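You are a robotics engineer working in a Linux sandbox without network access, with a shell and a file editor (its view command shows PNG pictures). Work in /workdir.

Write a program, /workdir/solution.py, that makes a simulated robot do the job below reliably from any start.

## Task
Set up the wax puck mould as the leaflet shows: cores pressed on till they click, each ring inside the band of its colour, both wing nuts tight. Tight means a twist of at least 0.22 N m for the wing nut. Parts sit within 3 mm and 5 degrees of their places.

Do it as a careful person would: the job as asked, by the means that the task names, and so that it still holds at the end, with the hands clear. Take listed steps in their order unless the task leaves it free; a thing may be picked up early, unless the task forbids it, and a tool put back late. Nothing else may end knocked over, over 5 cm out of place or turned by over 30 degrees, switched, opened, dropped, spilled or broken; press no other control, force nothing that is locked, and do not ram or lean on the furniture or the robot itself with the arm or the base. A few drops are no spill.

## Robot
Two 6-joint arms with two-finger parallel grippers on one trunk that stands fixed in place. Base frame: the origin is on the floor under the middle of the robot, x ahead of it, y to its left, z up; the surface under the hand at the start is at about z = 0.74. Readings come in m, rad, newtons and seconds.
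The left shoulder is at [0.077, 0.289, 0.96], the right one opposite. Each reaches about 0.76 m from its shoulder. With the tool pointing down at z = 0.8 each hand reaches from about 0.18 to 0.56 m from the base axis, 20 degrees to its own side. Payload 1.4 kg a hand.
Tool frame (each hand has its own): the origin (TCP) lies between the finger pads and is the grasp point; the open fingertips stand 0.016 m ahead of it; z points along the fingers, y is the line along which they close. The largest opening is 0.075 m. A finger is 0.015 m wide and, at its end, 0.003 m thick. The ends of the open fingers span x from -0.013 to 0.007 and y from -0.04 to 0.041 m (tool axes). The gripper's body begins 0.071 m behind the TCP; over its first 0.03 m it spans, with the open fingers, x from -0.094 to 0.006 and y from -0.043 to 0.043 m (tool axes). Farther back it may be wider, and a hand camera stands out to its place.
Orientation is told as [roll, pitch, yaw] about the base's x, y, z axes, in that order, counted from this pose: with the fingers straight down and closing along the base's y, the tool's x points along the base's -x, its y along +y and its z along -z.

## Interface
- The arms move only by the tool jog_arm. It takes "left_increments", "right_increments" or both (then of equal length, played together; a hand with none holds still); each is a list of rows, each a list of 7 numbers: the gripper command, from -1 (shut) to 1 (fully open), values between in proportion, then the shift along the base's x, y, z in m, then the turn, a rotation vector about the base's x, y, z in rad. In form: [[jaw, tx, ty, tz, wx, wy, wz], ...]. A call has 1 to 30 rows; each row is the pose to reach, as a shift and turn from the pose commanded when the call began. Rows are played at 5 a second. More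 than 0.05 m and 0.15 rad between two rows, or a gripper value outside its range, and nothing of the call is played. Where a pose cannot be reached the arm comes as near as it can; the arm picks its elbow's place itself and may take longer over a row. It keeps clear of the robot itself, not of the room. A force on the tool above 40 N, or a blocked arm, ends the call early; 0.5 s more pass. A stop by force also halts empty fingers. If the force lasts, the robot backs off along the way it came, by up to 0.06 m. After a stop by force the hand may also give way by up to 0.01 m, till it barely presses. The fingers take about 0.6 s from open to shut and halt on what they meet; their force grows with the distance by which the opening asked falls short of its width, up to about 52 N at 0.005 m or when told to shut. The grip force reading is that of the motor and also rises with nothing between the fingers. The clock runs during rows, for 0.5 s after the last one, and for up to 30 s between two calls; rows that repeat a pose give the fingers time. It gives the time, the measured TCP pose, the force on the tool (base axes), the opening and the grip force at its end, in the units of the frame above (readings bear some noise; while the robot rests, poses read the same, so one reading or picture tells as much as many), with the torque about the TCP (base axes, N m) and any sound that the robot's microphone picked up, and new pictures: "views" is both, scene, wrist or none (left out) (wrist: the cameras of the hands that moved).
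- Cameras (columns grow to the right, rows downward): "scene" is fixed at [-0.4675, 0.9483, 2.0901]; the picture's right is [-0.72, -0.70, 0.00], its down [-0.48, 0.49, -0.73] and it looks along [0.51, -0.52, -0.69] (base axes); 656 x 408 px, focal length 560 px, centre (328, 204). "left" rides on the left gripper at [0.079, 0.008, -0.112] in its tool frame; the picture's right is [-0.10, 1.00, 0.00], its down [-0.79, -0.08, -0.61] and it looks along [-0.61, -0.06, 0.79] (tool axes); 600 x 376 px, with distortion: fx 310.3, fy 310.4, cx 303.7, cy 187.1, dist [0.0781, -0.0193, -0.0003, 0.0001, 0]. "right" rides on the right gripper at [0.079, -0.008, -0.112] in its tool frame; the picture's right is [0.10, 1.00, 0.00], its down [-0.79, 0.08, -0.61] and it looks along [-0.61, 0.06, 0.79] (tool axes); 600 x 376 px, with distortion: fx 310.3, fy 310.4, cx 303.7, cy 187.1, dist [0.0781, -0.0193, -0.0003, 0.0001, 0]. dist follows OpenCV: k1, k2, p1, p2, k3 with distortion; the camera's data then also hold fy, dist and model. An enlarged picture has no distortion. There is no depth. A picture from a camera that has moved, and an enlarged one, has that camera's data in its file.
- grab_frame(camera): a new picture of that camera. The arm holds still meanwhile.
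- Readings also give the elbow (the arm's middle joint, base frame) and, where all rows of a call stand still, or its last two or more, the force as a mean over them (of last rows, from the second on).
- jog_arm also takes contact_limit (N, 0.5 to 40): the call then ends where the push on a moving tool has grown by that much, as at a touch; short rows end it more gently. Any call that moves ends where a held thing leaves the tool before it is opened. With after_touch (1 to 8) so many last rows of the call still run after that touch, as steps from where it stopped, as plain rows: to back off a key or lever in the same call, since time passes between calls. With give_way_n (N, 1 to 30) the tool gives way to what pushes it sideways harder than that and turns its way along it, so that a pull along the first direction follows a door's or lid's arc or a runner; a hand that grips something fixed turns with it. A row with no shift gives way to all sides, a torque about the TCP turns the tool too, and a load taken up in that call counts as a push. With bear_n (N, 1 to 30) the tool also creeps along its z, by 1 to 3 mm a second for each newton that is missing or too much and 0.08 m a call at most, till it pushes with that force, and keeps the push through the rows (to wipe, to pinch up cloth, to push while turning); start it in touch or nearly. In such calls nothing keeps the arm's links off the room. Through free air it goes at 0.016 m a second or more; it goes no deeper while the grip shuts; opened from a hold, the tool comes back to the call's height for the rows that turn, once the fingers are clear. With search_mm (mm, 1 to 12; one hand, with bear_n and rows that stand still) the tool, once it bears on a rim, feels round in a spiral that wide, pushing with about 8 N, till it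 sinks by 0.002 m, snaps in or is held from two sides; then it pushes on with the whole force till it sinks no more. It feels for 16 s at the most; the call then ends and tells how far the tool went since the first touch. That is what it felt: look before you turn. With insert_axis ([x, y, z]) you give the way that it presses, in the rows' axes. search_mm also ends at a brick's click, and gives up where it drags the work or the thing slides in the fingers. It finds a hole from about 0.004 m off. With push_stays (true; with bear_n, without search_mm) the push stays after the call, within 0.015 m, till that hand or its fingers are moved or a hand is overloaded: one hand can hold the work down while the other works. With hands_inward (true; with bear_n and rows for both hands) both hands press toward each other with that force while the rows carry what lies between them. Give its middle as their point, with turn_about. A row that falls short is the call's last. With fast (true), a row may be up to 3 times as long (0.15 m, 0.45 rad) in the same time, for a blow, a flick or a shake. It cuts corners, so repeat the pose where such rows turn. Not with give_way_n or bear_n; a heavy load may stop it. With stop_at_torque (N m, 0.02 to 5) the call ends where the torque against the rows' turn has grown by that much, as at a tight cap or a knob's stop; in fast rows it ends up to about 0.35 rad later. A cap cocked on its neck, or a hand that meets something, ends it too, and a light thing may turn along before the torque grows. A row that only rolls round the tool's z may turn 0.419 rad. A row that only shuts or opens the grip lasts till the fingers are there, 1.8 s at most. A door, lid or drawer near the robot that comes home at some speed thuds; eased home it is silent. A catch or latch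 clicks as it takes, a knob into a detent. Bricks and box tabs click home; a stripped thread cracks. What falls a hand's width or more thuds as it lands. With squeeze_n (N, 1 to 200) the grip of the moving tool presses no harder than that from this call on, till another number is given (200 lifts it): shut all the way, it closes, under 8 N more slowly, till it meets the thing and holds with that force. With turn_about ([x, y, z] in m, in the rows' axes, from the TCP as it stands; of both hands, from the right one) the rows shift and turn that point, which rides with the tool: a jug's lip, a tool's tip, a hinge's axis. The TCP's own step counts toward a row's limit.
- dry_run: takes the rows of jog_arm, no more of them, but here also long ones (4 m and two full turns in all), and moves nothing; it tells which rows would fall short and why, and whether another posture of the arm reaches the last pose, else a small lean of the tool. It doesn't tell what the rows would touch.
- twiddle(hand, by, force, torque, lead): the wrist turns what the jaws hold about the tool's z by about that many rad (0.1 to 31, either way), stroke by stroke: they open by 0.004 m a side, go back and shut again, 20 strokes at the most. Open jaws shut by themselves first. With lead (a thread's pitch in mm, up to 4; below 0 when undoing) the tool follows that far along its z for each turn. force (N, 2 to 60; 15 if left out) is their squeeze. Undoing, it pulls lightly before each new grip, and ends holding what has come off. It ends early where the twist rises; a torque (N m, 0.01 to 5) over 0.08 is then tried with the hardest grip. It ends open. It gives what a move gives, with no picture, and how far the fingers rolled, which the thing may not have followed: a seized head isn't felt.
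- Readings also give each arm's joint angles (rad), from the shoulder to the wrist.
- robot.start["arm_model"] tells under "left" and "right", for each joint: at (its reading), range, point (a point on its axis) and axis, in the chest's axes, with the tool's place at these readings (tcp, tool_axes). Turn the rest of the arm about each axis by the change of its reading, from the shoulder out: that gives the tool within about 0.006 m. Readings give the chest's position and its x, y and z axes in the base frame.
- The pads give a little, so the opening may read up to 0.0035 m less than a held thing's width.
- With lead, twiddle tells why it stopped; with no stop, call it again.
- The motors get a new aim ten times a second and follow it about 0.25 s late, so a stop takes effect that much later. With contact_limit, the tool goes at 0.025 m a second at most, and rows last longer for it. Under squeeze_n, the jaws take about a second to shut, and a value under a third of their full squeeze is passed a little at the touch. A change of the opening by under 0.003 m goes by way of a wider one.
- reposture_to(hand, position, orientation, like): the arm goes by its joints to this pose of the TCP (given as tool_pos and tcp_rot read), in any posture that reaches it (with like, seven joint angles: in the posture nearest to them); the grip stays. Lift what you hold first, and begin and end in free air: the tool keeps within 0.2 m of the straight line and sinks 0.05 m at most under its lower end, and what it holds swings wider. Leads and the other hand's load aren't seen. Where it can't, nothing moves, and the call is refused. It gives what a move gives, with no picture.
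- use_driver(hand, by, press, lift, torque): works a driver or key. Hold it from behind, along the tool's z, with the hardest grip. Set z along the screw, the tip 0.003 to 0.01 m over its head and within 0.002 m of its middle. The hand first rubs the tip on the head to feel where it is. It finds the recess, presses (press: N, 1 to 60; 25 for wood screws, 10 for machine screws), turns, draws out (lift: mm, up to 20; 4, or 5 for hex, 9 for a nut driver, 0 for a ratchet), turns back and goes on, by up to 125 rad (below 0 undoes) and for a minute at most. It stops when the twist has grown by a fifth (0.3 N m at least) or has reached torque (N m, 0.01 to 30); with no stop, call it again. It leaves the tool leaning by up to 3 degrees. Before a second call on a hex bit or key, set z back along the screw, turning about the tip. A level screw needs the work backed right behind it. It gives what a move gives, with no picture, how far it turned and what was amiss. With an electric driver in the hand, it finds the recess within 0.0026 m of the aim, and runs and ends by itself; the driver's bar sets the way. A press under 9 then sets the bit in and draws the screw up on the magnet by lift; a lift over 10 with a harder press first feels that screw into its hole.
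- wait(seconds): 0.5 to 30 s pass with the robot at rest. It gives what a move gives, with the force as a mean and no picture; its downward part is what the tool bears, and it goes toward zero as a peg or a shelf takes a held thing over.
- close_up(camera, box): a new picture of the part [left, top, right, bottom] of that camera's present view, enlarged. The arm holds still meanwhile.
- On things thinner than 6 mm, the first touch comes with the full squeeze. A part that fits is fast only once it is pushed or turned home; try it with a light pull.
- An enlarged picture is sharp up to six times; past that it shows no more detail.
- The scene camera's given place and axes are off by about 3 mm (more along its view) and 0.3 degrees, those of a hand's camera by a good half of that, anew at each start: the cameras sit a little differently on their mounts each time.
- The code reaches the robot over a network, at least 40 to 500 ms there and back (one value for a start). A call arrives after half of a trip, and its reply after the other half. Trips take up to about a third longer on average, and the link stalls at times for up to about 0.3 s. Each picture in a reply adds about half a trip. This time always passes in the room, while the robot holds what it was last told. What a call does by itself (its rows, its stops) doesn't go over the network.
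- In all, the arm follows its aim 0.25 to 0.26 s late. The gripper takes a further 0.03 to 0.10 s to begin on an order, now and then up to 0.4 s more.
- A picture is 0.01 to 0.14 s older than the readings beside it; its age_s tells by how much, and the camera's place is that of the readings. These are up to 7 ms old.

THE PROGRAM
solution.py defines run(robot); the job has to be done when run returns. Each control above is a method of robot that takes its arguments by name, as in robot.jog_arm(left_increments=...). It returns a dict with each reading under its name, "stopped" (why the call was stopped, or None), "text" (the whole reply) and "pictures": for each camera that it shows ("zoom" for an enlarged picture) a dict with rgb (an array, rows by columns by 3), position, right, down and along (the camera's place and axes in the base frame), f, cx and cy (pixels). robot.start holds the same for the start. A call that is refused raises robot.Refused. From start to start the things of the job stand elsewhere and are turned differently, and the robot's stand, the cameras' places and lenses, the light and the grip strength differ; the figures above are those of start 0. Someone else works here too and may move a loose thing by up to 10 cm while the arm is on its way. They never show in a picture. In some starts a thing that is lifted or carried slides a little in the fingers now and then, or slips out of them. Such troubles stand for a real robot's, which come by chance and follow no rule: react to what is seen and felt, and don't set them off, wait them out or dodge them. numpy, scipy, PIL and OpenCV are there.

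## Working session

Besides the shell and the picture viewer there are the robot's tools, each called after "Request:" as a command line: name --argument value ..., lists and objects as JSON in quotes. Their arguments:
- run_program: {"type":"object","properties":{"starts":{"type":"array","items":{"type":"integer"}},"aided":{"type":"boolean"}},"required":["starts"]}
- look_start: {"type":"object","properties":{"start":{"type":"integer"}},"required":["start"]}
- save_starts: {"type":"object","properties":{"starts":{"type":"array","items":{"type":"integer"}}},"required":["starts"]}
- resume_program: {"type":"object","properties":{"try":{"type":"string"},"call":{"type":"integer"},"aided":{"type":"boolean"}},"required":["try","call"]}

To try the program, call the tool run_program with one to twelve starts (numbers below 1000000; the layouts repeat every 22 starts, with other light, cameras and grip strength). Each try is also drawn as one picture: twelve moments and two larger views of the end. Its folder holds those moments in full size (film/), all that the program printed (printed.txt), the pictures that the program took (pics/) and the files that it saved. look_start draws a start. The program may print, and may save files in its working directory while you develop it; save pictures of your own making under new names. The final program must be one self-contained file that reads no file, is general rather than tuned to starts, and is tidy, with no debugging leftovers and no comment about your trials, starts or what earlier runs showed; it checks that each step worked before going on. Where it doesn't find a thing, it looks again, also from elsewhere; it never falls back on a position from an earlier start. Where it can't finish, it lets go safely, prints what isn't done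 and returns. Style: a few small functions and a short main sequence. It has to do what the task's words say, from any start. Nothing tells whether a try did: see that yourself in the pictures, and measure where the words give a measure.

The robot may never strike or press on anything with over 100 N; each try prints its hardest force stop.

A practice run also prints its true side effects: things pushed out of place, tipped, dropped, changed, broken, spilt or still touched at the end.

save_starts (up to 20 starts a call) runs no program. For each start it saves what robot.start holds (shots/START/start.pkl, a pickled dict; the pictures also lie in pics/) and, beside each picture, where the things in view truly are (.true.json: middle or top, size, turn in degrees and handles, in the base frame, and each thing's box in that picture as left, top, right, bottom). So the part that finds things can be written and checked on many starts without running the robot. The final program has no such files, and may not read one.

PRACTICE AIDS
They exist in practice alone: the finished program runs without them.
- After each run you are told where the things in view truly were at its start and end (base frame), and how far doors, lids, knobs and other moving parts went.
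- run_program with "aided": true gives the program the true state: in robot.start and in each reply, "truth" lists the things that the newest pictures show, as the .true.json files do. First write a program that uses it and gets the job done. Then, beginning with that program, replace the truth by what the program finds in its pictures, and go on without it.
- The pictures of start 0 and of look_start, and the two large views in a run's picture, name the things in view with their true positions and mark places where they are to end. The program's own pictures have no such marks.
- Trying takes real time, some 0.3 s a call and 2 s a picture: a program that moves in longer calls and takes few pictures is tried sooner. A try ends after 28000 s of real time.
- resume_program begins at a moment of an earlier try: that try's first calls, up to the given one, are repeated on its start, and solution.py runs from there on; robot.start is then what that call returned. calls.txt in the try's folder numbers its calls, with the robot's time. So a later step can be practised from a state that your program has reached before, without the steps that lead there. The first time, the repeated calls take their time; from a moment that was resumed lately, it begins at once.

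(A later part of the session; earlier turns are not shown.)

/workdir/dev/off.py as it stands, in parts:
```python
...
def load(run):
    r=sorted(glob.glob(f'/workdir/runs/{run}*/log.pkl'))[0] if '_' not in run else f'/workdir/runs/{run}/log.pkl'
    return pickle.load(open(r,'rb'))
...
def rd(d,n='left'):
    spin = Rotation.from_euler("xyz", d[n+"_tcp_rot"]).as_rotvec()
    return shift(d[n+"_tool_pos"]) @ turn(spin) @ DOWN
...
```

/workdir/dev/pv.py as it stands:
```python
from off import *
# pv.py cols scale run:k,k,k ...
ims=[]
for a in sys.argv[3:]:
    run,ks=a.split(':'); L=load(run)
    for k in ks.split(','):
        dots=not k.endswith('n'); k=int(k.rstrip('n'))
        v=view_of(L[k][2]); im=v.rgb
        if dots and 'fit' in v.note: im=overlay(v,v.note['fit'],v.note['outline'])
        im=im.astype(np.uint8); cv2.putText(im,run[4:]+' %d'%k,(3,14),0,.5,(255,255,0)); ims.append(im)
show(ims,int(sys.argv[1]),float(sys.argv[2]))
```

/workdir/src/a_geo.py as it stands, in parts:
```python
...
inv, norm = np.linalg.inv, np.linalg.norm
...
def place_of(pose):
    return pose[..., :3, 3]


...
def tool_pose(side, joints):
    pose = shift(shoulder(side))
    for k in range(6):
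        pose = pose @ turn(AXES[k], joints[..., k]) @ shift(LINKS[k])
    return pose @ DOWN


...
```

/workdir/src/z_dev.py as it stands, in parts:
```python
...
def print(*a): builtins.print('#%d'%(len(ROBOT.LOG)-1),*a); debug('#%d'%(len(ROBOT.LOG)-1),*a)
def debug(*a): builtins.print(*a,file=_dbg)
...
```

```bash
cd /workdir/dev; cat seg.sh; grep -n "mould\|MOVE\|Setback\|TIGHTEN" ../runs/037_start30/debug.txt | cut -c1-130 | tail -75
```

```text
# seg.sh run from to : debug lines between call numbers
awk -v a=$2 -v b=$3 '{ if (match($0,/#[0-9]+/)) n=substr($0,RSTART+1,RLENGTH-1)+0 } n>=a && n<=b' /workdir/runs/$1/debug.txt | sed 's/; the commanded pose is now the measured one//' | cut -c1-${4:-190}
32:MOVE disc left (-0.041, -0.04) cost 1.5 lean 0.56 [0.431 0.228 0.758] #54
38:  #67 see mould 0.90 [ 0.4  0.2  0.   1.   0.3 -1.9]
41:  #74 see mould 0.84 [-0.4 -0.3 -0.1  0.7  2.1  0.2]
44:MOVE disc left (0.041, -0.04) cost 1.2 lean 0.49 [0.385 0.353 0.761] #75
50:  #91 see mould 0.93 [ 0.7  1.4 -0.2  1.5 -1.9  0.5]
53:  #95 see mould 0.85 [-1.1 -0.8 -0.1  1.7  1.1 -1.9]
56:  #101 see mould 0.82 [ 0.2  0.  -0.3 -0.2 -0.6  1.4]
59:MOVE disc left (-0.041, 0.04) cost 0.5 lean 0.35 [0.364 0.415 0.76 ] #102
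65:  #115 see mould 0.76 [ 0.2 -0.1  0.6 -5.6  0.9  2.5]
68:  #122 see mould 0.81 [-0.6 -1.1 -0.7 -0.4  1.8 -2.7]
71:MOVE disc left (0.041, 0.04) cost 0.4 lean 0.00 [0.408 0.291 0.759] #123
77:  #136 see mould 0.71 [ 0.3  2.5  0.4  4.2 -0.7  2.2]
80:  #143 see mould 0.77 [-0.  -0.1 -0.4  1.4 -0.6  0.8]
83:MOVE core right (-0.041, -0.04) cost 1.1 lean 0.56 [ 0.609 -0.116  0.741] #144
93:  #173 see mould 0.82 [ 1.1 -2.4  0.8 -7.3 -5.  -1.1]
96:  #177 see mould 0.88 [-0.8  0.1 -0.3 -0.4  0.9 -0.9]
100:  #183 see mould 0.87 [ 0.   0.8  0.6  0.7 -2.5  0.7]
103:MOVE core right (0.041, 0.04) cost 1.0 lean 0.56 [ 0.624 -0.164  0.742] #184
111:  #201 see mould 0.82 [-0.6  0.7 -0.1  4.5  5.1 -0.2]
114:  #205 see mould 0.84 [-0.7  0.1 -0.5 -0.3  1.2  2. ]
119:  #211 see mould 0.91 [ 0.5  0.3  1.   0.8 -1.5 -0.4]
122:MOVE core left (0.041, -0.04) cost 0.8 lean 0.49 [ 0.387 -0.13   0.74 ] #212
128:  #229 see mould 0.84 [ 1.1 -0.8 -0.6  0.7 -2.8 -3.5]
133:  #236 see mould 0.84 [-1.  -0.8  0.1 -0.6  1.1 -1.8]
136:MOVE core right (-0.041, 0.04) cost 0.5 lean 0.35 [ 0.468 -0.144  0.74 ] #237
142:  #250 see mould 0.80 [ 0.9  0.1 -0.3 -2.4 -1.7  3.9]
145:  #254 see mould 0.70 [-0.7  0.1 -0.4 -0.1  1.6  1.1]
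149:  #260 see mould 0.75 [ 0.6  0.7  0.8  0.9 -1.3 -0.3]
152:MOVE orange ring right (-0.041, -0.04) cost 5.1 lean 0.84 [0.678 0.003 0.737] #261
164:  #292 see mould 0.64 [-1.   0.3 -0.2 -1.1 -0.8  3.9]
167:  #296 see mould 0.61 [ 0.3 -2.2 -0.7 -0.8  2.4 -2.4]
172:  #301 see mould 0.62 [-0.5  0.4 -0.3 -1.1  1.4  2.4]
177:  #306 see mould 0.63 [ 0.4 -0.4  0.2  1.4  0.4 -3.1]
182:  #311 see mould 0.64 [-0.8  1.  -0.2 -1.6 -0.4  1.5]
187:  #316 see mould 0.69 [ 0.9 -1.  -0.  -0.1  0.4 -2.5]
192:  #321 see mould 0.63 [-0.6  0.5 -0.  -0.3  0.1  1.3]
195:  #327 see mould 0.75 [ 1.6 -0.4  1.   0.9 -2.5 -1.1]
198:MOVE orange ring left (0.041, 0.04) cost 1.5 lean 0.70 [0.688 0.257 0.742] #328
204:  #343 see mould 0.59 [ 0.2  1.7 -0.8  6.6  4.2 -3.4]
207:  #347 see mould 0.61 [ 0.5  0.9 -0.7  0.4  0.8  1.5]
212:  #352 see mould 0.59 [-0.7 -1.  -0.2  2.  -0.7 -2.2]
216:  #359 see mould 0.61 [ 0.  -0.9  0.8 -5.3 -3.4 -1.5]
219:MOVE teal ring left (0.041, -0.04) cost 1.0 lean 0.49 [0.563 0.449 0.744] #360
225:  #373 see mould 0.63 [ 0.   2.8  1.1 -0.8 -8.6  2.7]
228:  #380 see mould 0.61 [-0.5 -1.1 -0.2  1.2  1.2  0.7]
231:MOVE teal ring left (-0.041, 0.04) cost 0.7 lean 0.35 [0.375 0.119 0.739] #381
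237:  #393 see mould 0.55 [-0.5 -1.4 -1.1 -6.5  9.2  2.2]
240:  #400 see mould 0.61 [-1.2  0.3  1.  -2.1  0.6 -7.3]
243:MOVE clamp plate right (0, 0) cost 2.1 lean 0.70 [ 0.698 -0.329  0.743] #401
244:  #404 see mould 0.80 [ 0.7  0.4  0.2 -2.1 -1.3 -3. ]
261:MOVE washer left (0.098, 0) cost 1.0 lean 0.49 [ 0.408 -0.026  0.739] #429
267:  #444 see mould 0.73 [ 0.8  0.2 -0.8 14.2  1.   0.6]
271:  #452 see mould 0.66 [ 0.7  0.5 -0.1  0.1 -0.2  2.9]
274:MOVE washer right (-0.098, 0) cost 0.5 lean 0.35 [ 0.483 -0.388  0.738] #453
280:  #469 see mould 0.76 [ -0.1  -1.6  -0.1 -10.1  -2.6   2.9]
284:  #477 see mould 0.60 [ 0.2 -0.6  0.3 -1.6 -0.2 -1.6]
287:MOVE wing nut right (0.098, 0) cost 3.3 lean 0.77 [ 0.575 -0.161  0.739] #478
299:  #506 see mould 0.69 [-0.3  0.7  0.8  7.   2.1 -4.1]
304:  #511 see mould 0.45 [-1.3  1.2 -0.6  0.5  1.4  5.2]
307:  #518 see mould 0.71 [ 0.2  0.2  0.5  0.5 -1.6 -2.9]
310:MOVE wing nut right (-0.098, 0) cost 0.9 lean 0.35 [ 0.347 -0.311  0.74 ] #519
320:  #538 see mould 0.62 [ 0.8 -1.1 -0.5 -4.3 -1.6  3.7]
325:  #547 see mould 0.74 [ 0.5 -0.4 -0.2 -3.7  0.2  0.2]
328:TIGHTEN (0.098, 0) left #548
329:  #551 see mould 0.72 [ 2.2  1.4  1.2  7.7  1.8 -1.6]
365:#630 Setback: the wing nut is not where it was
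366:TIGHTEN (0.098, 0) left #661
367:  #663 see mould 0.78 [ 3.7 -0.4  0.7  4.   1.7  1.3]
445:TIGHTEN (-0.098, 0) right #813
446:  #816 see mould 0.81 [-2.5 -2.3 -1.4 -9.  -3.2 -1. ]
507:TIGHTEN (0.098, 0) left #934
508:  #937 see mould 0.80 [2.  2.9 0.9 8.5 3.2 0.1]
516:#951 The mould is set up.
```

```bash
cd /workdir/dev; sed -n 328,385p ../runs/037_start30/debug.txt | sed 's/; the commanded pose is now the measured one//' | cut -c1-170
```

```text
TIGHTEN (0.098, 0) left #548
  #551 see mould 0.72 [ 2.2  1.4  1.2  7.7  1.8 -1.6]
  #552 see wing nut 0.80 [    0.2    -0.5     1.8     2.      2.4 -1162.8]
  #554 see wing nut 0.69 [0.4 0.3 1.9 1.  1.6 5.7]
  key 0.67 0.68 tilt 0.13 [1.  0.8 2.1] height 7.7
  turned 1.82 0.03
  #560 see wing nut 0.75 [  0.3   0.5  -0.7   1.6  -5.3 104.6]
  key 1.72 1.82 tilt 0.0 [ 3.5 -0.8 12.3] height 7.0
  #565 see wing nut 0.78 [  -1.3    1.8   -0.4    5.7   -3.7 -293.7]
  key 2.09 1.8 tilt 0.0 [-0.7  0.1 -1.6] height 6.6
  turned 1.82 0.03
  #572 see wing nut 0.73 [ 1.  -1.3 -0.4  1.5 -3.9 87. ]
  key 1.7 1.79 tilt 0.0 [ 2.7 -0.3 11.6] height 6.2
  #577 see wing nut 0.81 [  -0.9    0.9   -0.3    6.1   -4.8 -294.9]
  key 2.06 1.77 tilt 0.0 [ 0.8 -0.6 -1.4] height 5.9
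  turned 1.82 0.04
  #584 see wing nut 0.74 [ 2.8 -1.9  0.9  3.4 -6.3 72.6]
  key 1.71 1.78 tilt 0.0 [ 3.4  0.3 11. ] height 6.8
  #589 see wing nut 0.82 [  -2.9    1.3   -1.9    4.8   -4.5 -292.9]
  key 2.05 1.76 tilt 0.0 [-1.3  0.2  4.3] height 4.9
  turned 1.82 0.01
  #595 see wing nut 0.78 [ 1.5 -0.4  0.   4.4 -3.  89.7]
  key 1.71 1.8 tilt 0.0 [ 2.3 -1.  11.7] height 4.9
  #600 see wing nut 0.83 [  -1.8    0.3   -0.4    7.3   -3.9 -298.1]
  key 2.07 1.77 tilt 0.0 [-1.7 -0.6  2. ] height 4.5
  turned 1.82 0.05
  #606 see wing nut 0.73 [ 0.3 -0.2 -0.3  3.9 -1.9 75.4]
  key 1.71 1.79 tilt 0.0 [-1.1  1.4  0.6] height 4.2
  turned 1.81 0.07
  #612 see wing nut 0.46 [ 6.5 -0.5  2.9 -1.5 -2.2  0.7]
  key 1.72 1.71 tilt 0.0 [ 2.1 -0.9  8.7] height 7.0
  turned 1.81 -0.02
  #619 see wing nut 0.75 [  4.4  -2.7  -1.5  -4.4   1.5 485.1]
  key 1.71 -0.94 tilt 0.0 [-26.3   0.9   9.8] height 5.6
  #625 see wing nut 0.43 [  -5.5    0.3   -2.     2.7   -0.8 -834.1]
  key -1.01 1.3 tilt 0.0 [13.4 -4.3 -4.5] height 3.6
  #630 see wing nut 0.20 [   0.5   -2.9    1.1    0.7    1.5 -559.2]
#630 Setback: the wing nut is not where it was
TIGHTEN (0.098, 0) left #661
  #663 see mould 0.78 [ 3.7 -0.4  0.7  4.   1.7  1.3]
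  #664 see wing nut 0.82 [  -0.9    0.4   -2.    -1.6    4.  -831.9]
  #665 see wing nut 0.82 [-0.1 -0.   0.2  1.5  2.8 -1.3]
  #667 see wing nut 0.95 [-3.1 -0.7 -1.   1.5  2.2  7.7]
  seize 1.0 lean 0.28/0.0 cost 0.3 [ 0.6  0.7 -0.1]
  twisted 0.06 0.04 0.01 0.037 [ 1.  -0.8  2. ]
  twisted 0.12 0.1 0.03 0.037 [ 2.6 -0.3  1.2]
  twisted 0.17 0.16 0.03 0.037 [-0.4  0.7 -0.1]
  twisted 0.23 0.22 0.04 0.037 [-0.5  0.1 -0.4]
  twisted 0.29 0.28 0.02 0.037 [0.3 0.  1.8]
  twisted 0.28 0.28 0.1 0.037 [-0.5 -0.4  0.1]
  #685 see wing nut 0.81 [ 5.3 -0.2  2.1  2.   1.  19.1]
  key 0.8 0.81 tilt 0.06 [-0.1  2.1 -0.5] height 3.2
  turned 1.81 0.05
  #692 see wing nut 0.80 [ -3.4   2.4  -2.3  -9.2   0.7 100.3]
  key 1.72 1.82 tilt 0.0 [ 0.8  2.  -3.4] height 1.0
  turned 1.82 0.05
  #699 see wing nut 0.82 [  0.2   0.6   0.1   6.9  -0.9 153.2]
  key 1.72 1.87 tilt 0.0 [0.5 1.1 0.2] height 1.0
```

```bash
cd /workdir/dev; cat off.py | head -40; cat > /tmp/q.py <<'E'
import sys; sys.path.insert(0,'/workdir/dev')
import pickle,numpy as np
np.set_printoptions(precision=4,suppress=True,linewidth=200)
L=pickle.load(open('/workdir/runs/%s/log.pkl'%sys.argv[1],'rb')); a=sys.argv[4]
for k in range(int(sys.argv[2]),int(sys.argv[3])):
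    n,kw,d=L[k]
    if n=='jog_arm':
        r=kw.get(a+'_increments')
        print(k,len(r) if r else 'other',d[a+'_tool_pos'],d[a+'_tcp_rot'],d[a+'_finger_gap'],d[a+'_wrist_force'],d[a+'_torque'],d['stopped'] or '')
    else:
        print(k,n,[ (t['name'][:8],t.get('middle') or t.get('top'),t.get('turn')) for t in d.get('truth',[]) if 'nut' in t['name'] or 'base' in t['name']])
E
python3 /tmp/q.py 037_start30 553 631 left | cut -c1-220
```

```text
# offline helpers: from off import *
import glob,sys
for _f in sorted(glob.glob('/workdir/src/[a-y]_*.py')): exec(compile(open(_f).read(),_f,'exec'))
import pickle,time
from vis0 import show
np.set_printoptions(precision=2,suppress=True,linewidth=200)
def load(run):
    r=sorted(glob.glob(f'/workdir/runs/{run}*/log.pkl'))[0] if '_' not in run else f'/workdir/runs/{run}/log.pkl'
    return pickle.load(open(r,'rb'))
def view_of(d):
    p=dict(list(d['pics'].values())[0])
    if p['rgb'].ndim<3: p['rgb']=cv2.imdecode(p['rgb'],1)
    v=View(p); v.note=d.get('note',{})
    if 'pose' in v.note: v.pose=v.note['pose']
    return v
def rect(v,T,w,h,res):
    g=grid(-np.arange(-h/2,h/2,res),np.arange(-w/2,w/2,res),[0])[:,[1,0,2]]
    return sample(v.rgb,v.pixels(carried(T,g)),0).reshape(len(np.arange(-h/2,h/2,res)),-1,3).copy()
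def overlay(v,pose,outline,im=None,col=(255,0,255)):
    im=v.rgb.copy() if im is None else im
    for q in v.pixels(carried(pose,outline[:,:3])): cv2.circle(im,(int(q[0]*16),int(q[1]*16)),14,col,-1,cv2.LINE_8,4)
    return im
def rd(d,n='left'):
    spin = Rotation.from_euler("xyz", d[n+"_tcp_rot"]).as_rotvec()
    return shift(d[n+"_tool_pos"]) @ turn(spin) @ DOWN
def raw(d):
    p=dict(list(d['pics'].values())[0])
    if p['rgb'].ndim<3: p['rgb']=cv2.imdecode(p['rgb'],1)
    return View(p)
KINDS_={k.name:k for k in [*SEATS,BASE]}
def pics(L,ks,cols=3,sc=1,dots=True):
    ims=[]
    for k in ks:
        if 'pics' not in L[k][2]: continue
        v=view_of(L[k][2]); im=v.rgb
        if dots and 'fit' in v.note: im=overlay(v,v.note['fit'],v.note['outline'])
        im=im.astype(np.uint8); cv2.putText(im,str(k),(3,14),0,.5,(255,255,0)); ims.append(im)
    show(ims,cols,sc)
553 9 [0.5232, 0.149, 0.8459] [-0.044, -0.035, 0.312] 0.0279 [2.8, -1.1, 0.5] [0.0, 0.02, -0.01] 
554 close_up [('mould ba', None, None), ('wing nut', None, None)]
555 7 [0.529, 0.1514, 0.8202] [-0.051, -0.037, 0.333] 0.0279 [1.9, -1.2, -1.4] [-0.05, -0.01, -0.01] 
556 2 [0.5293, 0.1517, 0.8206] [-0.052, -0.035, 0.335] 0.0178 [-0.5, -0.1, -0.5] [-0.02, 0.01, 0.0] 
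557 23 [0.5274, 0.1474, 0.8137] [-0.077, -0.037, -2.212] 0.0184 [1.3, -0.6, 1.3] [-0.02, 0.03, 0.03] 
558 6 [0.5289, 0.1493, 0.8379] [-0.075, -0.035, -2.216] 0.0285 [2.9, -1.4, -0.8] [0.03, 0.04, 0.05] 
559 30 [0.5249, 0.15, 0.8462] [0.094, 0.022, 1.368] 0.0285 [-1.1, 0.7, 0.7] [0.04, 0.01, -0.03] 
560 close_up [('mould ba', None, None), ('wing nut', None, None)]
561 7 [0.5305, 0.1465, 0.8272] [0.056, 0.007, 1.466] 0.0285 [0.2, 0.8, 2.3] [0.03, 0.02, -0.01] 
562 4 [0.5302, 0.1468, 0.8271] [0.051, 0.012, 1.473] 0.0285 [-0.2, 0.4, 5.7] [0.02, 0.07, -0.01] 
563 6 [0.5243, 0.1486, 0.8372] [0.089, 0.009, 1.475] 0.0285 [-0.1, 0.4, 0.7] [-0.01, 0.01, 0.0] 
564 9 [0.5259, 0.1479, 0.8429] [0.08, -0.002, 1.513] 0.0285 [-0.4, -0.1, -1.3] [-0.01, -0.03, 0.0] 
565 close_up [('mould ba', None, None), ('wing nut', None, None)]
566 7 [0.5258, 0.1489, 0.8201] [0.071, 0.007, 1.459] 0.0285 [-2.0, 0.6, 0.3] [-0.03, -0.02, 0.0] 
567 3 [0.5248, 0.15, 0.8135] [0.079, 0.007, 1.45] 0.0285 [0.4, -0.2, -0.3] [0.03, -0.01, 0.03] 
568 2 [0.5233, 0.1503, 0.8109] [0.082, 0.007, 1.45] 0.0184 [0.5, -1.1, -0.2] [0.0, 0.01, 0.01] 
569 30 [0.5272, 0.1484, 0.8126] [-0.063, -0.042, -2.211] 0.0181 [2.9, -1.5, 1.3] [0.01, 0.03, 0.03] 
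570 6 [0.5285, 0.1533, 0.8377] [-0.066, -0.042, -2.218] 0.0281 [0.1, -0.5, 0.3] [-0.05, 0.02, 0.01] 
571 30 [0.523, 0.1503, 0.8415] [0.096, 0.024, 1.356] 0.0281 [-2.0, 0.2, -1.1] [-0.03, -0.04, -0.01] 
572 close_up [('mould ba', None, None), ('wing nut', None, None)]
573 7 [0.5291, 0.1475, 0.827] [0.052, 0.01, 1.449] 0.0282 [2.6, -0.4, 2.6] [-0.01, 0.09, 0.04] 
574 4 [0.5289, 0.1471, 0.8259] [0.058, 0.014, 1.443] 0.0282 [-0.6, 1.5, 4.8] [0.05, 0.08, -0.02] 
575 6 [0.5227, 0.1496, 0.8343] [0.092, 0.007, 1.447] 0.0281 [-0.1, -0.5, 0.7] [0.03, 0.0, 0.03] 
576 9 [0.5264, 0.1481, 0.8448] [0.084, -0.002, 1.513] 0.0281 [1.1, 0.2, 0.0] [0.0, -0.03, 0.02] 
577 close_up [('mould ba', None, None), ('wing nut', None, None)]
578 7 [0.5253, 0.1493, 0.8194] [0.066, 0.009, 1.429] 0.0281 [0.6, -0.1, -0.4] [0.0, 0.0, 0.03] 
579 3 [0.5264, 0.1489, 0.813] [0.075, 0.009, 1.421] 0.0281 [1.4, -0.3, -0.2] [0.05, 0.0, 0.05] 
580 2 [0.5246, 0.1493, 0.8131] [0.084, 0.012, 1.419] 0.018 [-0.3, 0.5, 1.1] [0.01, 0.01, -0.03] 
581 30 [0.5267, 0.1482, 0.8114] [-0.063, -0.037, -2.211] 0.0181 [-0.3, -1.2, 1.5] [-0.05, 0.01, 0.04] 
582 6 [0.527, 0.1528, 0.835] [-0.064, -0.038, -2.217] 0.0283 [0.3, -0.9, 0.5] [-0.05, -0.02, 0.0] 
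583 30 [0.5268, 0.15, 0.8485] [0.084, 0.023, 1.363] 0.0283 [-2.5, -0.1, -0.3] [-0.01, 0.0, -0.03] 
584 close_up [('mould ba', None, None), ('wing nut', None, None)]
585 7 [0.532, 0.1469, 0.8263] [0.054, 0.009, 1.433] 0.0283 [-0.5, 1.2, 2.0] [0.0, 0.01, 0.01] 
586 4 [0.5315, 0.1467, 0.8258] [0.056, 0.012, 1.433] 0.0283 [-0.6, 1.6, 5.0] [0.04, 0.07, -0.04] 
587 6 [0.5247, 0.1482, 0.8326] [0.096, 0.009, 1.435] 0.0283 [-0.1, 0.5, -0.2] [-0.04, 0.01, 0.01] 
588 9 [0.5299, 0.1473, 0.8488] [0.071, 0.004, 1.52] 0.0283 [0.7, -0.1, 0.3] [-0.02, -0.01, 0.01] 
589 close_up [('mould ba', None, None), ('wing nut', None, None)]
590 8 [0.5237, 0.1477, 0.8176] [0.073, 0.009, 1.417] 0.0283 [0.7, -0.2, -0.3] [0.01, -0.04, 0.0] 
591 2 [0.5228, 0.1474, 0.8155] [0.072, 0.01, 1.41] 0.018 [0.4, -0.5, -0.2] [0.02, 0.02, -0.01] 
592 30 [0.5283, 0.1493, 0.8091] [-0.073, -0.033, -2.208] 0.0185 [0.0, -0.5, 0.7] [-0.04, -0.03, 0.01] 
593 6 [0.5281, 0.1503, 0.833] [-0.073, -0.033, -2.222] 0.0285 [0.3, -0.6, -0.5] [-0.01, -0.05, 0.0] 
594 30 [0.522, 0.1486, 0.8432] [0.105, 0.018, 1.353] 0.0285 [0.2, -0.1, 0.0] [0.04, 0.01, 0.0] 
595 close_up [('mould ba', None, None), ('wing nut', None, None)]
596 7 [0.53, 0.1478, 0.8253] [0.058, 0.01, 1.456] 0.0285 [1.7, 0.4, 3.4] [0.05, 0.05, -0.05] 
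597 4 [0.5294, 0.1477, 0.8246] [0.058, 0.015, 1.454] 0.0285 [-3.5, 1.0, 5.0] [-0.02, 0.04, -0.02] 
598 6 [0.5247, 0.1505, 0.8334] [0.089, 0.01, 1.457] 0.0285 [-0.4, 0.5, 0.0] [-0.04, -0.04, -0.04] 
599 9 [0.5272, 0.1489, 0.8422] [0.079, -0.004, 1.517] 0.0285 [0.3, 0.0, 0.3] [0.0, 0.01, -0.02] 
600 close_up [('mould ba', None, None), ('wing nut', None, None)]
601 7 [0.523, 0.1468, 0.8149] [0.074, 0.009, 1.428] 0.0285 [3.1, -1.0, -0.1] [-0.01, 0.01, 0.0] 
602 2 [0.5225, 0.1476, 0.8137] [0.075, 0.009, 1.429] 0.0185 [0.9, 0.1, 0.9] [0.02, -0.02, 0.04] 
603 30 [0.5273, 0.1489, 0.8105] [-0.064, -0.038, -2.21] 0.0184 [0.5, -1.4, 0.7] [-0.04, 0.03, 0.05] 
604 6 [0.5292, 0.1498, 0.8373] [-0.068, -0.04, -2.218] 0.0284 [-0.9, 1.0, 0.4] [-0.03, 0.02, -0.01] 
605 30 [0.526, 0.152, 0.8451] [0.08, 0.023, 1.365] 0.0284 [-2.3, 1.1, 0.0] [0.04, -0.03, -0.03] 
606 close_up [('mould ba', None, None), ('wing nut', None, None)]
607 7 [0.524, 0.1486, 0.8131] [0.073, 0.011, 1.436] 0.0284 [-0.4, 0.4, 0.0] [0.02, 0.0, 0.03] 
608 2 [0.5239, 0.1482, 0.8131] [0.073, 0.011, 1.436] 0.0181 [0.2, -0.1, -0.4] [0.0, 0.0, 0.0] 
609 30 [0.5275, 0.1483, 0.8104] [-0.068, -0.037, -2.205] 0.0182 [-0.9, -0.1, 0.2] [0.01, -0.03, 0.07] 
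610 6 [0.5284, 0.1507, 0.8334] [-0.072, -0.035, -2.213] 0.0283 [-0.1, 0.3, -0.1] [0.01, 0.01, -0.01] 
611 30 [0.5233, 0.1489, 0.8471] [0.091, 0.017, 1.363] 0.0283 [-3.2, 0.8, -0.8] [-0.01, -0.02, 0.02] 
612 close_up [('mould ba', None, None), ('wing nut', None, None)]
613 8 [0.5351, 0.1474, 0.8244] [0.057, 0.018, 1.372] 0.0283 [-2.3, 1.1, 2.9] [0.03, -0.02, 0.0] 
614 3 [0.5342, 0.1465, 0.8242] [0.063, 0.018, 1.368] 0.0283 [-1.9, 2.0, 5.5] [0.05, 0.05, 0.0] 
615 2 [0.5309, 0.1469, 0.8247] [0.079, 0.019, 1.367] 0.0188 [0.2, 0.0, 5.3] [0.05, 0.04, 0.02] 
616 30 [0.5239, 0.157, 0.822] [-0.075, -0.023, -2.194] 0.0185 [-3.3, 0.1, 9.2] [-0.13, -0.05, -0.02] 
617 6 [0.5288, 0.1559, 0.8253] [-0.068, -0.037, -2.208] 0.0285 [-3.2, 1.2, -0.9] [0.03, 0.02, 0.03] 
618 30 [0.5343, 0.1434, 0.848] [0.009, 0.011, 0.915] 0.0283 [1.2, -0.7, 0.5] [-0.01, -0.01, -0.03] 
619 close_up [('mould ba', None, None), ('wing nut', None, None)]
620 10 [0.5516, 0.1365, 0.8643] [-0.03, 0.079, 1.511] 0.0284 [-1.9, 1.1, 13.3] [0.03, -0.17, -0.02] 
621 8 [0.5101, 0.1448, 0.8261] [0.201, 0.014, 1.512] 0.0275 [-4.5, 1.4, 19.5] [-0.05, -0.26, 0.05] 
622 6 [0.5124, 0.1462, 0.8269] [0.2, 0.003, 1.513] 0.0279 [-3.4, 0.7, 11.8] [-0.05, -0.09, 0.03] 
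623 24 [0.5496, 0.1633, 0.7999] [-0.038, -0.096, -1.121] 0.0286 [1.0, 1.0, -0.4] [0.01, 0.01, -0.01] 
624 close_up [('mould ba', None, None), ('wing nut', None, None)]
625 close_up [('mould ba', None, None), ('wing nut', None, None)]
626 14 [0.5939, 0.1212, 0.856] [0.218, 0.098, -2.211] 0.0274 [6.1, -1.8, 3.5] [0.01, 0.04, 0.0] 
627 11 [0.5491, 0.1438, 0.8061] [-0.035, -0.002, -2.216] 0.0273 [8.9, -4.3, 9.8] [0.03, 0.16, 0.02] 
628 6 [0.5486, 0.1438, 0.8071] [-0.03, -0.007, -2.222] 0.0274 [13.1, -4.4, 1.4] [0.03, 0.01, 0.03] 
629 close_up [('mould ba', None, None), ('wing nut', None, None)]
630 close_up [('mould ba', None, None), ('wing nut', None, None)]
```

```bash
cd /workdir/dev; python3 pv.py 3 0.8 037_start30:560,565,606,612,619,625
```

```text
(no output)
```

View /tmp/a.png

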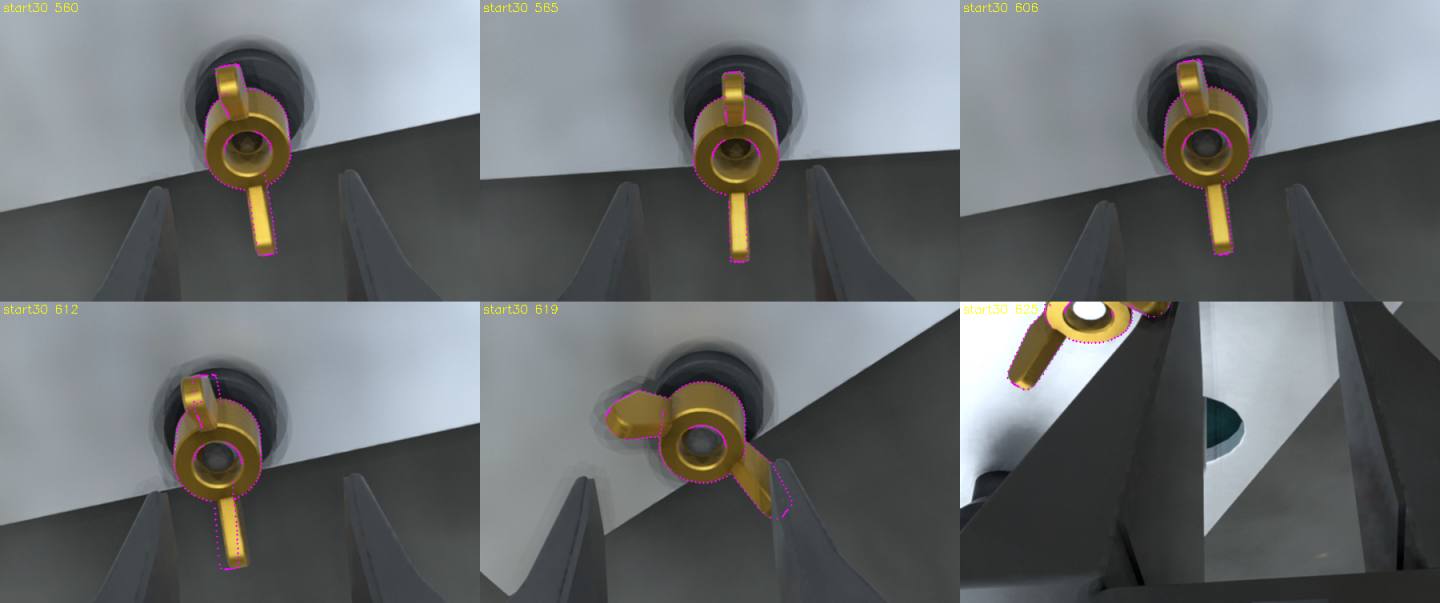

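```bash
cd /workdir/dev; cat > /tmp/q2.py <<'E'
import sys; sys.path.insert(0,'/workdir/dev')
from off import *
np.set_printoptions(precision=3,suppress=True,linewidth=200)
L=load('037_start30')
for k in (611,617,618,619,620,621,622,623,624,625,626):
    n,kw,d=L[k]
    print(k,n,d.get('clock'),d.get('left_joint angles'),d.get('left_tool_pos'),d.get('left_tcp_rot'))
    if n=='jog_arm':
        r=np.array(kw['left_increments']); print('   ',r[0],r[len(r)//2],r[-1])
    else: print('   ',d['note']['joints'], list(d['pics'].values())[0].get('age_s'))
print(L[618][2]['text'][:700]); print(L[620][2]['text'][:300])
print([t for t in L[612][2]['truth']][:2])
E
python3 /tmp/q2.py | cut -c1-900
```

```text
611 jog_arm 1374.7 [0.218, 1.091, 0.0, 0.707, 1.435, 1.552, 1.58] [0.5233, 0.1489, 0.8471] [0.091, 0.017, 1.363]
    [-0.253  0.     0.     0.001  0.002 -0.003  0.036] [-0.253 -0.005  0.003  0.011 -0.035 -0.083  1.92 ] [-0.253 -0.003 -0.002  0.009 -0.215  0.024 -2.693]
617 jog_arm 1391.3 [0.379, 1.023, 0.0, 0.913, 1.281, 1.552, -1.831] [0.5288, 0.1559, 0.8253] [-0.068, -0.037, -2.208]
    [-0.253  0.    -0.     0.002 -0.     0.     0.   ] [-0.253  0.     0.     0.022 -0.     0.     0.   ] [-0.253  0.     0.     0.03  -0.     0.     0.   ]
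618 jog_arm 1397.5 [0.237, 1.255, 0.0, 0.374, 1.527, 1.564, 1.15] [0.5343, 0.1434, 0.848] [0.009, 0.011, 0.915]
    [-0.253  0.001 -0.     0.002  0.002 -0.004  0.036] [-0.253 -0.    -0.003  0.021 -0.065 -0.087  1.916] [-0.253  0.003 -0.008  0.021 -0.212  0.019 -2.702]
619 close_up None None None None
    [-0.237  1.288 -1.269 -0.009 -0.005  1.152] 0.027
620 jog_arm 1402.4 [0.213, 1.03, 0.0, 0.763, 1.309, 1.497, 1.728] [0.5516, 0.1365, 0.8643] [-0.03, 0.079, 1.511]
    [-0.253  0.    -0.    -0.001  0.001  0.004  0.034] [-0.253  0.001  0.002 -0.018  0.03   0.062  0.574] [-0.253  0.001  0.002 -0.035  0.032  0.066  0.608]
621 jog_arm 1405.0 [0.225, 1.147, 0.0, 0.693, 1.497, 1.525, 1.731] [0.5101, 0.1448, 0.8261] [0.201, 0.014, 1.512]
    [-0.253 -0.001  0.    -0.002  0.004  0.005  0.   ] [-0.253 -0.01   0.005 -0.034  0.056  0.069  0.004] [-0.253 -0.015  0.007 -0.051  0.085  0.104  0.005]
622 jog_arm 1407.1 [0.223, 1.166, 0.0, 0.651, 1.522, 1.534, 1.733] [0.5124, 0.1462, 0.8269] [0.2, 0.003, 1.513]
    [-0.253  0.001 -0.     0.002 -0.001 -0.005  0.   ] [-0.253  0.012 -0.     0.021 -0.012 -0.052  0.002] [-0.253  0.015  0.     0.028 -0.016 -0.069  0.003]
623 jog_arm 1412.5 [0.304, 1.377, 0.0, 0.305, 1.422, 1.475, -0.819] [0.5496, 0.1633, 0.7999] [-0.038, -0.096, -1.121]
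    [-0.253  0.002 -0.     0.001 -0.007 -0.012 -0.028] [-0.253  0.02   0.004  0.018 -0.113 -0.287 -1.503] [-0.253  0.024  0.003  0.018 -0.22  -0.069 -2.865]
624 close_up None None None None
    [-0.302  1.398 -1.257 -0.15  -0.097 -0.819] 0.022
625 close_up None None None None
    [-0.303  1.375 -1.298 -0.188 -0.098 -0.819] 0.031
626 jog_arm 1420.1 [0.412, 1.009, 0.0, 0.866, 1.033, 1.614, -1.815] [0.5939, 0.1212, 0.856] [0.218, 0.098, -2.211]
    [-0.253 -0.001  0.     0.001  0.007  0.001 -0.033] [-0.253 -0.021 -0.007  0.018  0.118  0.053 -0.83 ] [-0.253 -0.031 -0.012  0.004  0.132  0.077 -1.07 ]
clock: 1397.5
left_tool_pos: [0.5343, 0.1434, 0.848]
left_tcp_rot: [0.009, 0.011, 0.915]
left_wrist_force: [1.2, -0.7, 0.5]
left_torque: [-0.01, -0.01, -0.03]
left_finger_gap: 0.0283
left_grip_force: 0.1
left_joint angles: [0.237, 1.255, 0.0, 0.374, 1.527, 1.564, 1.15]
left_elbow: [0.325, 0.2362, 1.0442]
left hand out of reach, approached as far as the arm can: row 26 (row 26: joint 4 at its end (1 is at the shoulder); short by 0.003 m and 0.07 rad)
right_tool_pos: [0.1938, -0.4776, 0.9975]
right_tcp_rot: [-0.002, -0.094, -0.777]
right_wrist_force: [0.6, 0.3, 1.0]
right_torque: [0.02, -0.03, -0.01]
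right_finger_gap: 0.0278
right_grip_force: 0.1
right_joint angles: [-0.908, -0.108, 0.0, 1.847
clock: 1402.4
left_tool_pos: [0.5516, 0.1365, 0.8643]
left_tcp_rot: [-0.03, 0.079, 1.511]
left_wrist_force: [-1.9, 1.1, 13.3]
left_torque: [0.03, -0.17, -0.02]
left_finger_gap: 0.0284
left_grip_force: 0.1
left_joint angles: [0.213, 1.03, 0.0, 0.763, 1.309, 1.497, 1.728]
left_elbow: [0.3008, 0.2467, 
[{'name': 'mould base', 'centre': [0.52, 0.048, 0.773], 'size': [0.23, 0.152, 0.067], 'yaw': -92.0, 'tilt': 0, 'foot_top_z': [0.74, 0.807]}, {'name': 'stamp disc', 'centre': [0.478, 0.009, 0.758], 'size': [0.047, 0.047, 0.009], 'yaw': -127.0, 'tilt': 0, 'foot_top_z': [0.754, 0.763]}]
```

```bash
cd /workdir/dev; cat > /tmp/q3.py <<'E'
import re,glob,sys,numpy as np
for f in sorted(glob.glob('/workdir/runs/%s_*/debug.txt'%sys.argv[1])):
    R=[]
    for l in open(f):
        m=re.match(r'\s+key (\S+) (\S+) tilt (\S+) \[(.*)\] height',l)
        if m: R.append([float(m[1]),float(m[2]),float(m[3]),*map(float,m[4].split())])
    R=np.array(R); bad=R[np.linalg.norm(R[:,3:],axis=1)>6]
    print(f.split('/')[3],len(R),'tilt',np.unique(R[:,2].round(1)),'bad',[(b[2],*b[3:].round(0)) for b in bad.tolist() for b in [np.array(b)]] and ' '.join('%.2f:%d,%d,%d'%tuple(b[2:]) for b in bad))
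E
python3 /tmp/q3.py 037; python3 /tmp/q3.py 036; cat > /tmp/q4.py <<'E'
import pickle,glob,sys,re
for f in sorted(glob.glob('/workdir/runs/%s_*/log.pkl'%sys.argv[1])):
    L=pickle.load(open(f,'rb'))
    o=[(k,re.search(r'\(row \d+: (.*?)(\(|;)',d['text'])) for k,(n,kw,d) in enumerate(L) if 'out of reach' in d.get('text','')]
    F=sorted([(round(max(sum(x*x for x in d[a+'_wrist_force'])**.5 for a in('left','right'))),k) for k,(n,kw,d) in enumerate(L) if 'left_wrist_force' in d])[-5:]
    print(f.split('/')[3],len(L),[(k,m and m[1][:9]) for k,m in o],F)
E
python3 /tmp/q4.py 037
```

```text
037_start121 37 tilt [0.4 0.5 0.6 0.7] bad []
037_start143 31 tilt [0.4 0.5 0.6 0.7] bad []
037_start29 26 tilt [0.] bad []
037_start30 34 tilt [0.  0.1 0.2] bad 0.00:3,0,12 0.00:2,0,11 0.00:3,0,11 0.00:2,-1,11 0.00:2,0,8 0.00:-26,0,9 0.00:13,-4,-4 0.00:5,-1,9 0.00:4,-1,10
037_start31 26 tilt [0.  0.1] bad []
037_start34 31 tilt [0.  0.1 0.2 0.4] bad 0.00:6,1,12 0.00:4,1,13 0.00:6,2,11
037_start38 26 tilt [0.] bad []
037_start67 28 tilt [0.  0.4 0.5 0.6] bad []
037_start89 28 tilt [0.  0.4 0.5 0.6] bad []
036_start23 34 tilt [0.  0.4 0.5 0.6] bad []
036_start24 26 tilt [0.  0.1] bad []
036_start25 31 tilt [0.  0.1 0.2 0.3] bad []
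036_start26 27 tilt [0.] bad []
036_start28 25 tilt [0.  0.1 0.3] bad []
036_start45 31 tilt [0.  0.4 0.5 0.6] bad []
036_start64 29 tilt [0.  0.1] bad []
036_start77 55 tilt [0.4 0.5 0.6 0.7] bad 0.45:-3,3,5
037_start121 1010 [] [(6, 862), (6, 1005), (7, 800), (7, 844), (7, 984)]
037_start143 948 [] [(5, 791), (5, 839), (5, 901), (6, 392), (6, 751)]
037_start29 670 [] [(5, 168), (5, 237), (5, 257), (5, 303), (5, 328)]
037_start30 952 [(38, 'joint 4 a'), (618, 'joint 4 a'), (623, 'the arm c'), (631, 'joint 4 a'), (633, 'joint 4 a')] [(14, 627), (14, 628), (16, 632), (16, 633), (20, 621)]
037_start31 837 [] [(5, 832), (10, 170), (10, 171), (13, 173), (16, 172)]
037_start34 857 [] [(5, 417), (5, 462), (6, 656), (6, 675), (6, 832)]
037_start38 824 [] [(4, 554), (4, 601), (4, 820), (5, 286), (5, 426)]
037_start67 869 [(446, 'the arm i')] [(5, 840), (6, 448), (6, 608), (6, 639), (7, 259)]
037_start89 870 [] [(5, 598), (5, 648), (5, 695), (5, 696), (6, 610)]Traceback (most recent call last):
  File "/tmp/q3.py", line 7, in <module>
    R=np.array(R); bad=R[np.linalg.norm(R[:,3:],axis=1)>6]
                                        ~^^^^^^
IndexError: too many indices for array: array is 1-dimensional, but 2 were indexed
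```

```bash
cd /workdir/dev; cat > /tmp/q5.py <<'E'
import sys; sys.path.insert(0,'/workdir/dev')
from off import *
for f in sorted(glob.glob('/workdir/runs/%s_*/log.pkl'%sys.argv[1])):
    L=pickle.load(open(f,'rb')); last={}; D=[]; ages=[]
    for k,(n,kw,d) in enumerate(L):
        if n=='jog_arm': last=d
        elif 'note' in d and 'joints' in d['note'] and last:
            a=d['note']['arm']; s=1 if a=='left' else -1
            D.append((k,norm(place_of(tool_pose(s,d['note']['joints'])-rd(last,a)))*1000,d['note'].get('kind','')[:4],d['note'].get('share',0))); ages.append(list(d['pics'].values())[0]['age_s'])
    x=np.array([r[1] for r in D])
    print(f.split('/')[3],len(D),np.percentile(x,[50,90,99]).round(1),np.percentile(ages,[0,50,100]),' '.join('%d:%.1f%s'%r[:3] for r in sorted(D,key=lambda r:-r[1])[:7]))
    if 'start30' in f: print([ '%d:%.1f'%r[:2] for r in D if 550<r[0]<620])
E
python3 /tmp/q5.py 037
```

```text
037_start121 252 [0.5 1.3 2.3] [0.02 0.04 0.05] 841:2.7wing 638:2.4wing 513:2.3wing 834:2.2wing 512:2.0moul 499:2.0moul 500:2.0stud
037_start143 264 [0.7 1.5 2.4] [0.01 0.03 0.05] 599:3.4wing 592:2.6wing 840:2.4wing 564:2.3wing 386:2.2clam 863:2.2wing 403:2.2wash
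037_start29 199 [0.7 1.5 2.2] [0.02 0.04 0.06] 342:2.6clam 254:2.6oran 535:2.2wing 630:2.0wing 570:2.0wing 93:2.0moul 588:2.0wing
037_start30 270 [0.6 1.8 5.1] [0.01 0.03 0.05] 625:18.4wing 624:13.2 691:5.7 595:4.8wing 772:4.7wing 730:4.6wing 270:4.2oran
['551:3.4', '552:4.0', '554:1.1', '560:1.7', '565:1.4', '572:3.3', '577:1.8', '584:2.7', '589:1.6', '595:4.8', '600:1.6', '606:1.6', '612:2.2', '619:2.1']
037_start31 249 [0.6 1.4 2. ] [0.02 0.04 0.06] 664:3.0wing 362:2.0moul 744:2.0wing 75:2.0moul 774:2.0wing 371:1.9moul 409:1.8teal
037_start34 233 [0.5 1.3 2.2] [0.02 0.03 0.05] 748:6.4wing 654:2.3wing 522:2.3wing 841:2.0wing 589:2.0wing 673:1.7wing 47:1.7
037_start38 234 [0.5 1.5 2.4] [0.02 0.04 0.05] 311:2.5oran 501:2.5wing 508:2.4wing 504:2.3wing 510:2.2wing 187:2.1moul 198:2.1core
037_start67 268 [0.7 1.9 2.4] [0.02 0.04 0.05] 592:3.8wing 580:2.7wing 699:2.4wing 533:2.4wing 573:2.3wing 539:2.2wing 739:2.2wing
037_start89 241 [0.7 1.5 2. ] [0.09 0.11 0.12] 629:2.5wing 550:2.1wing 794:2.1wing 160:2.0moul 731:1.9wing 607:1.9wing 365:1.9teal
```

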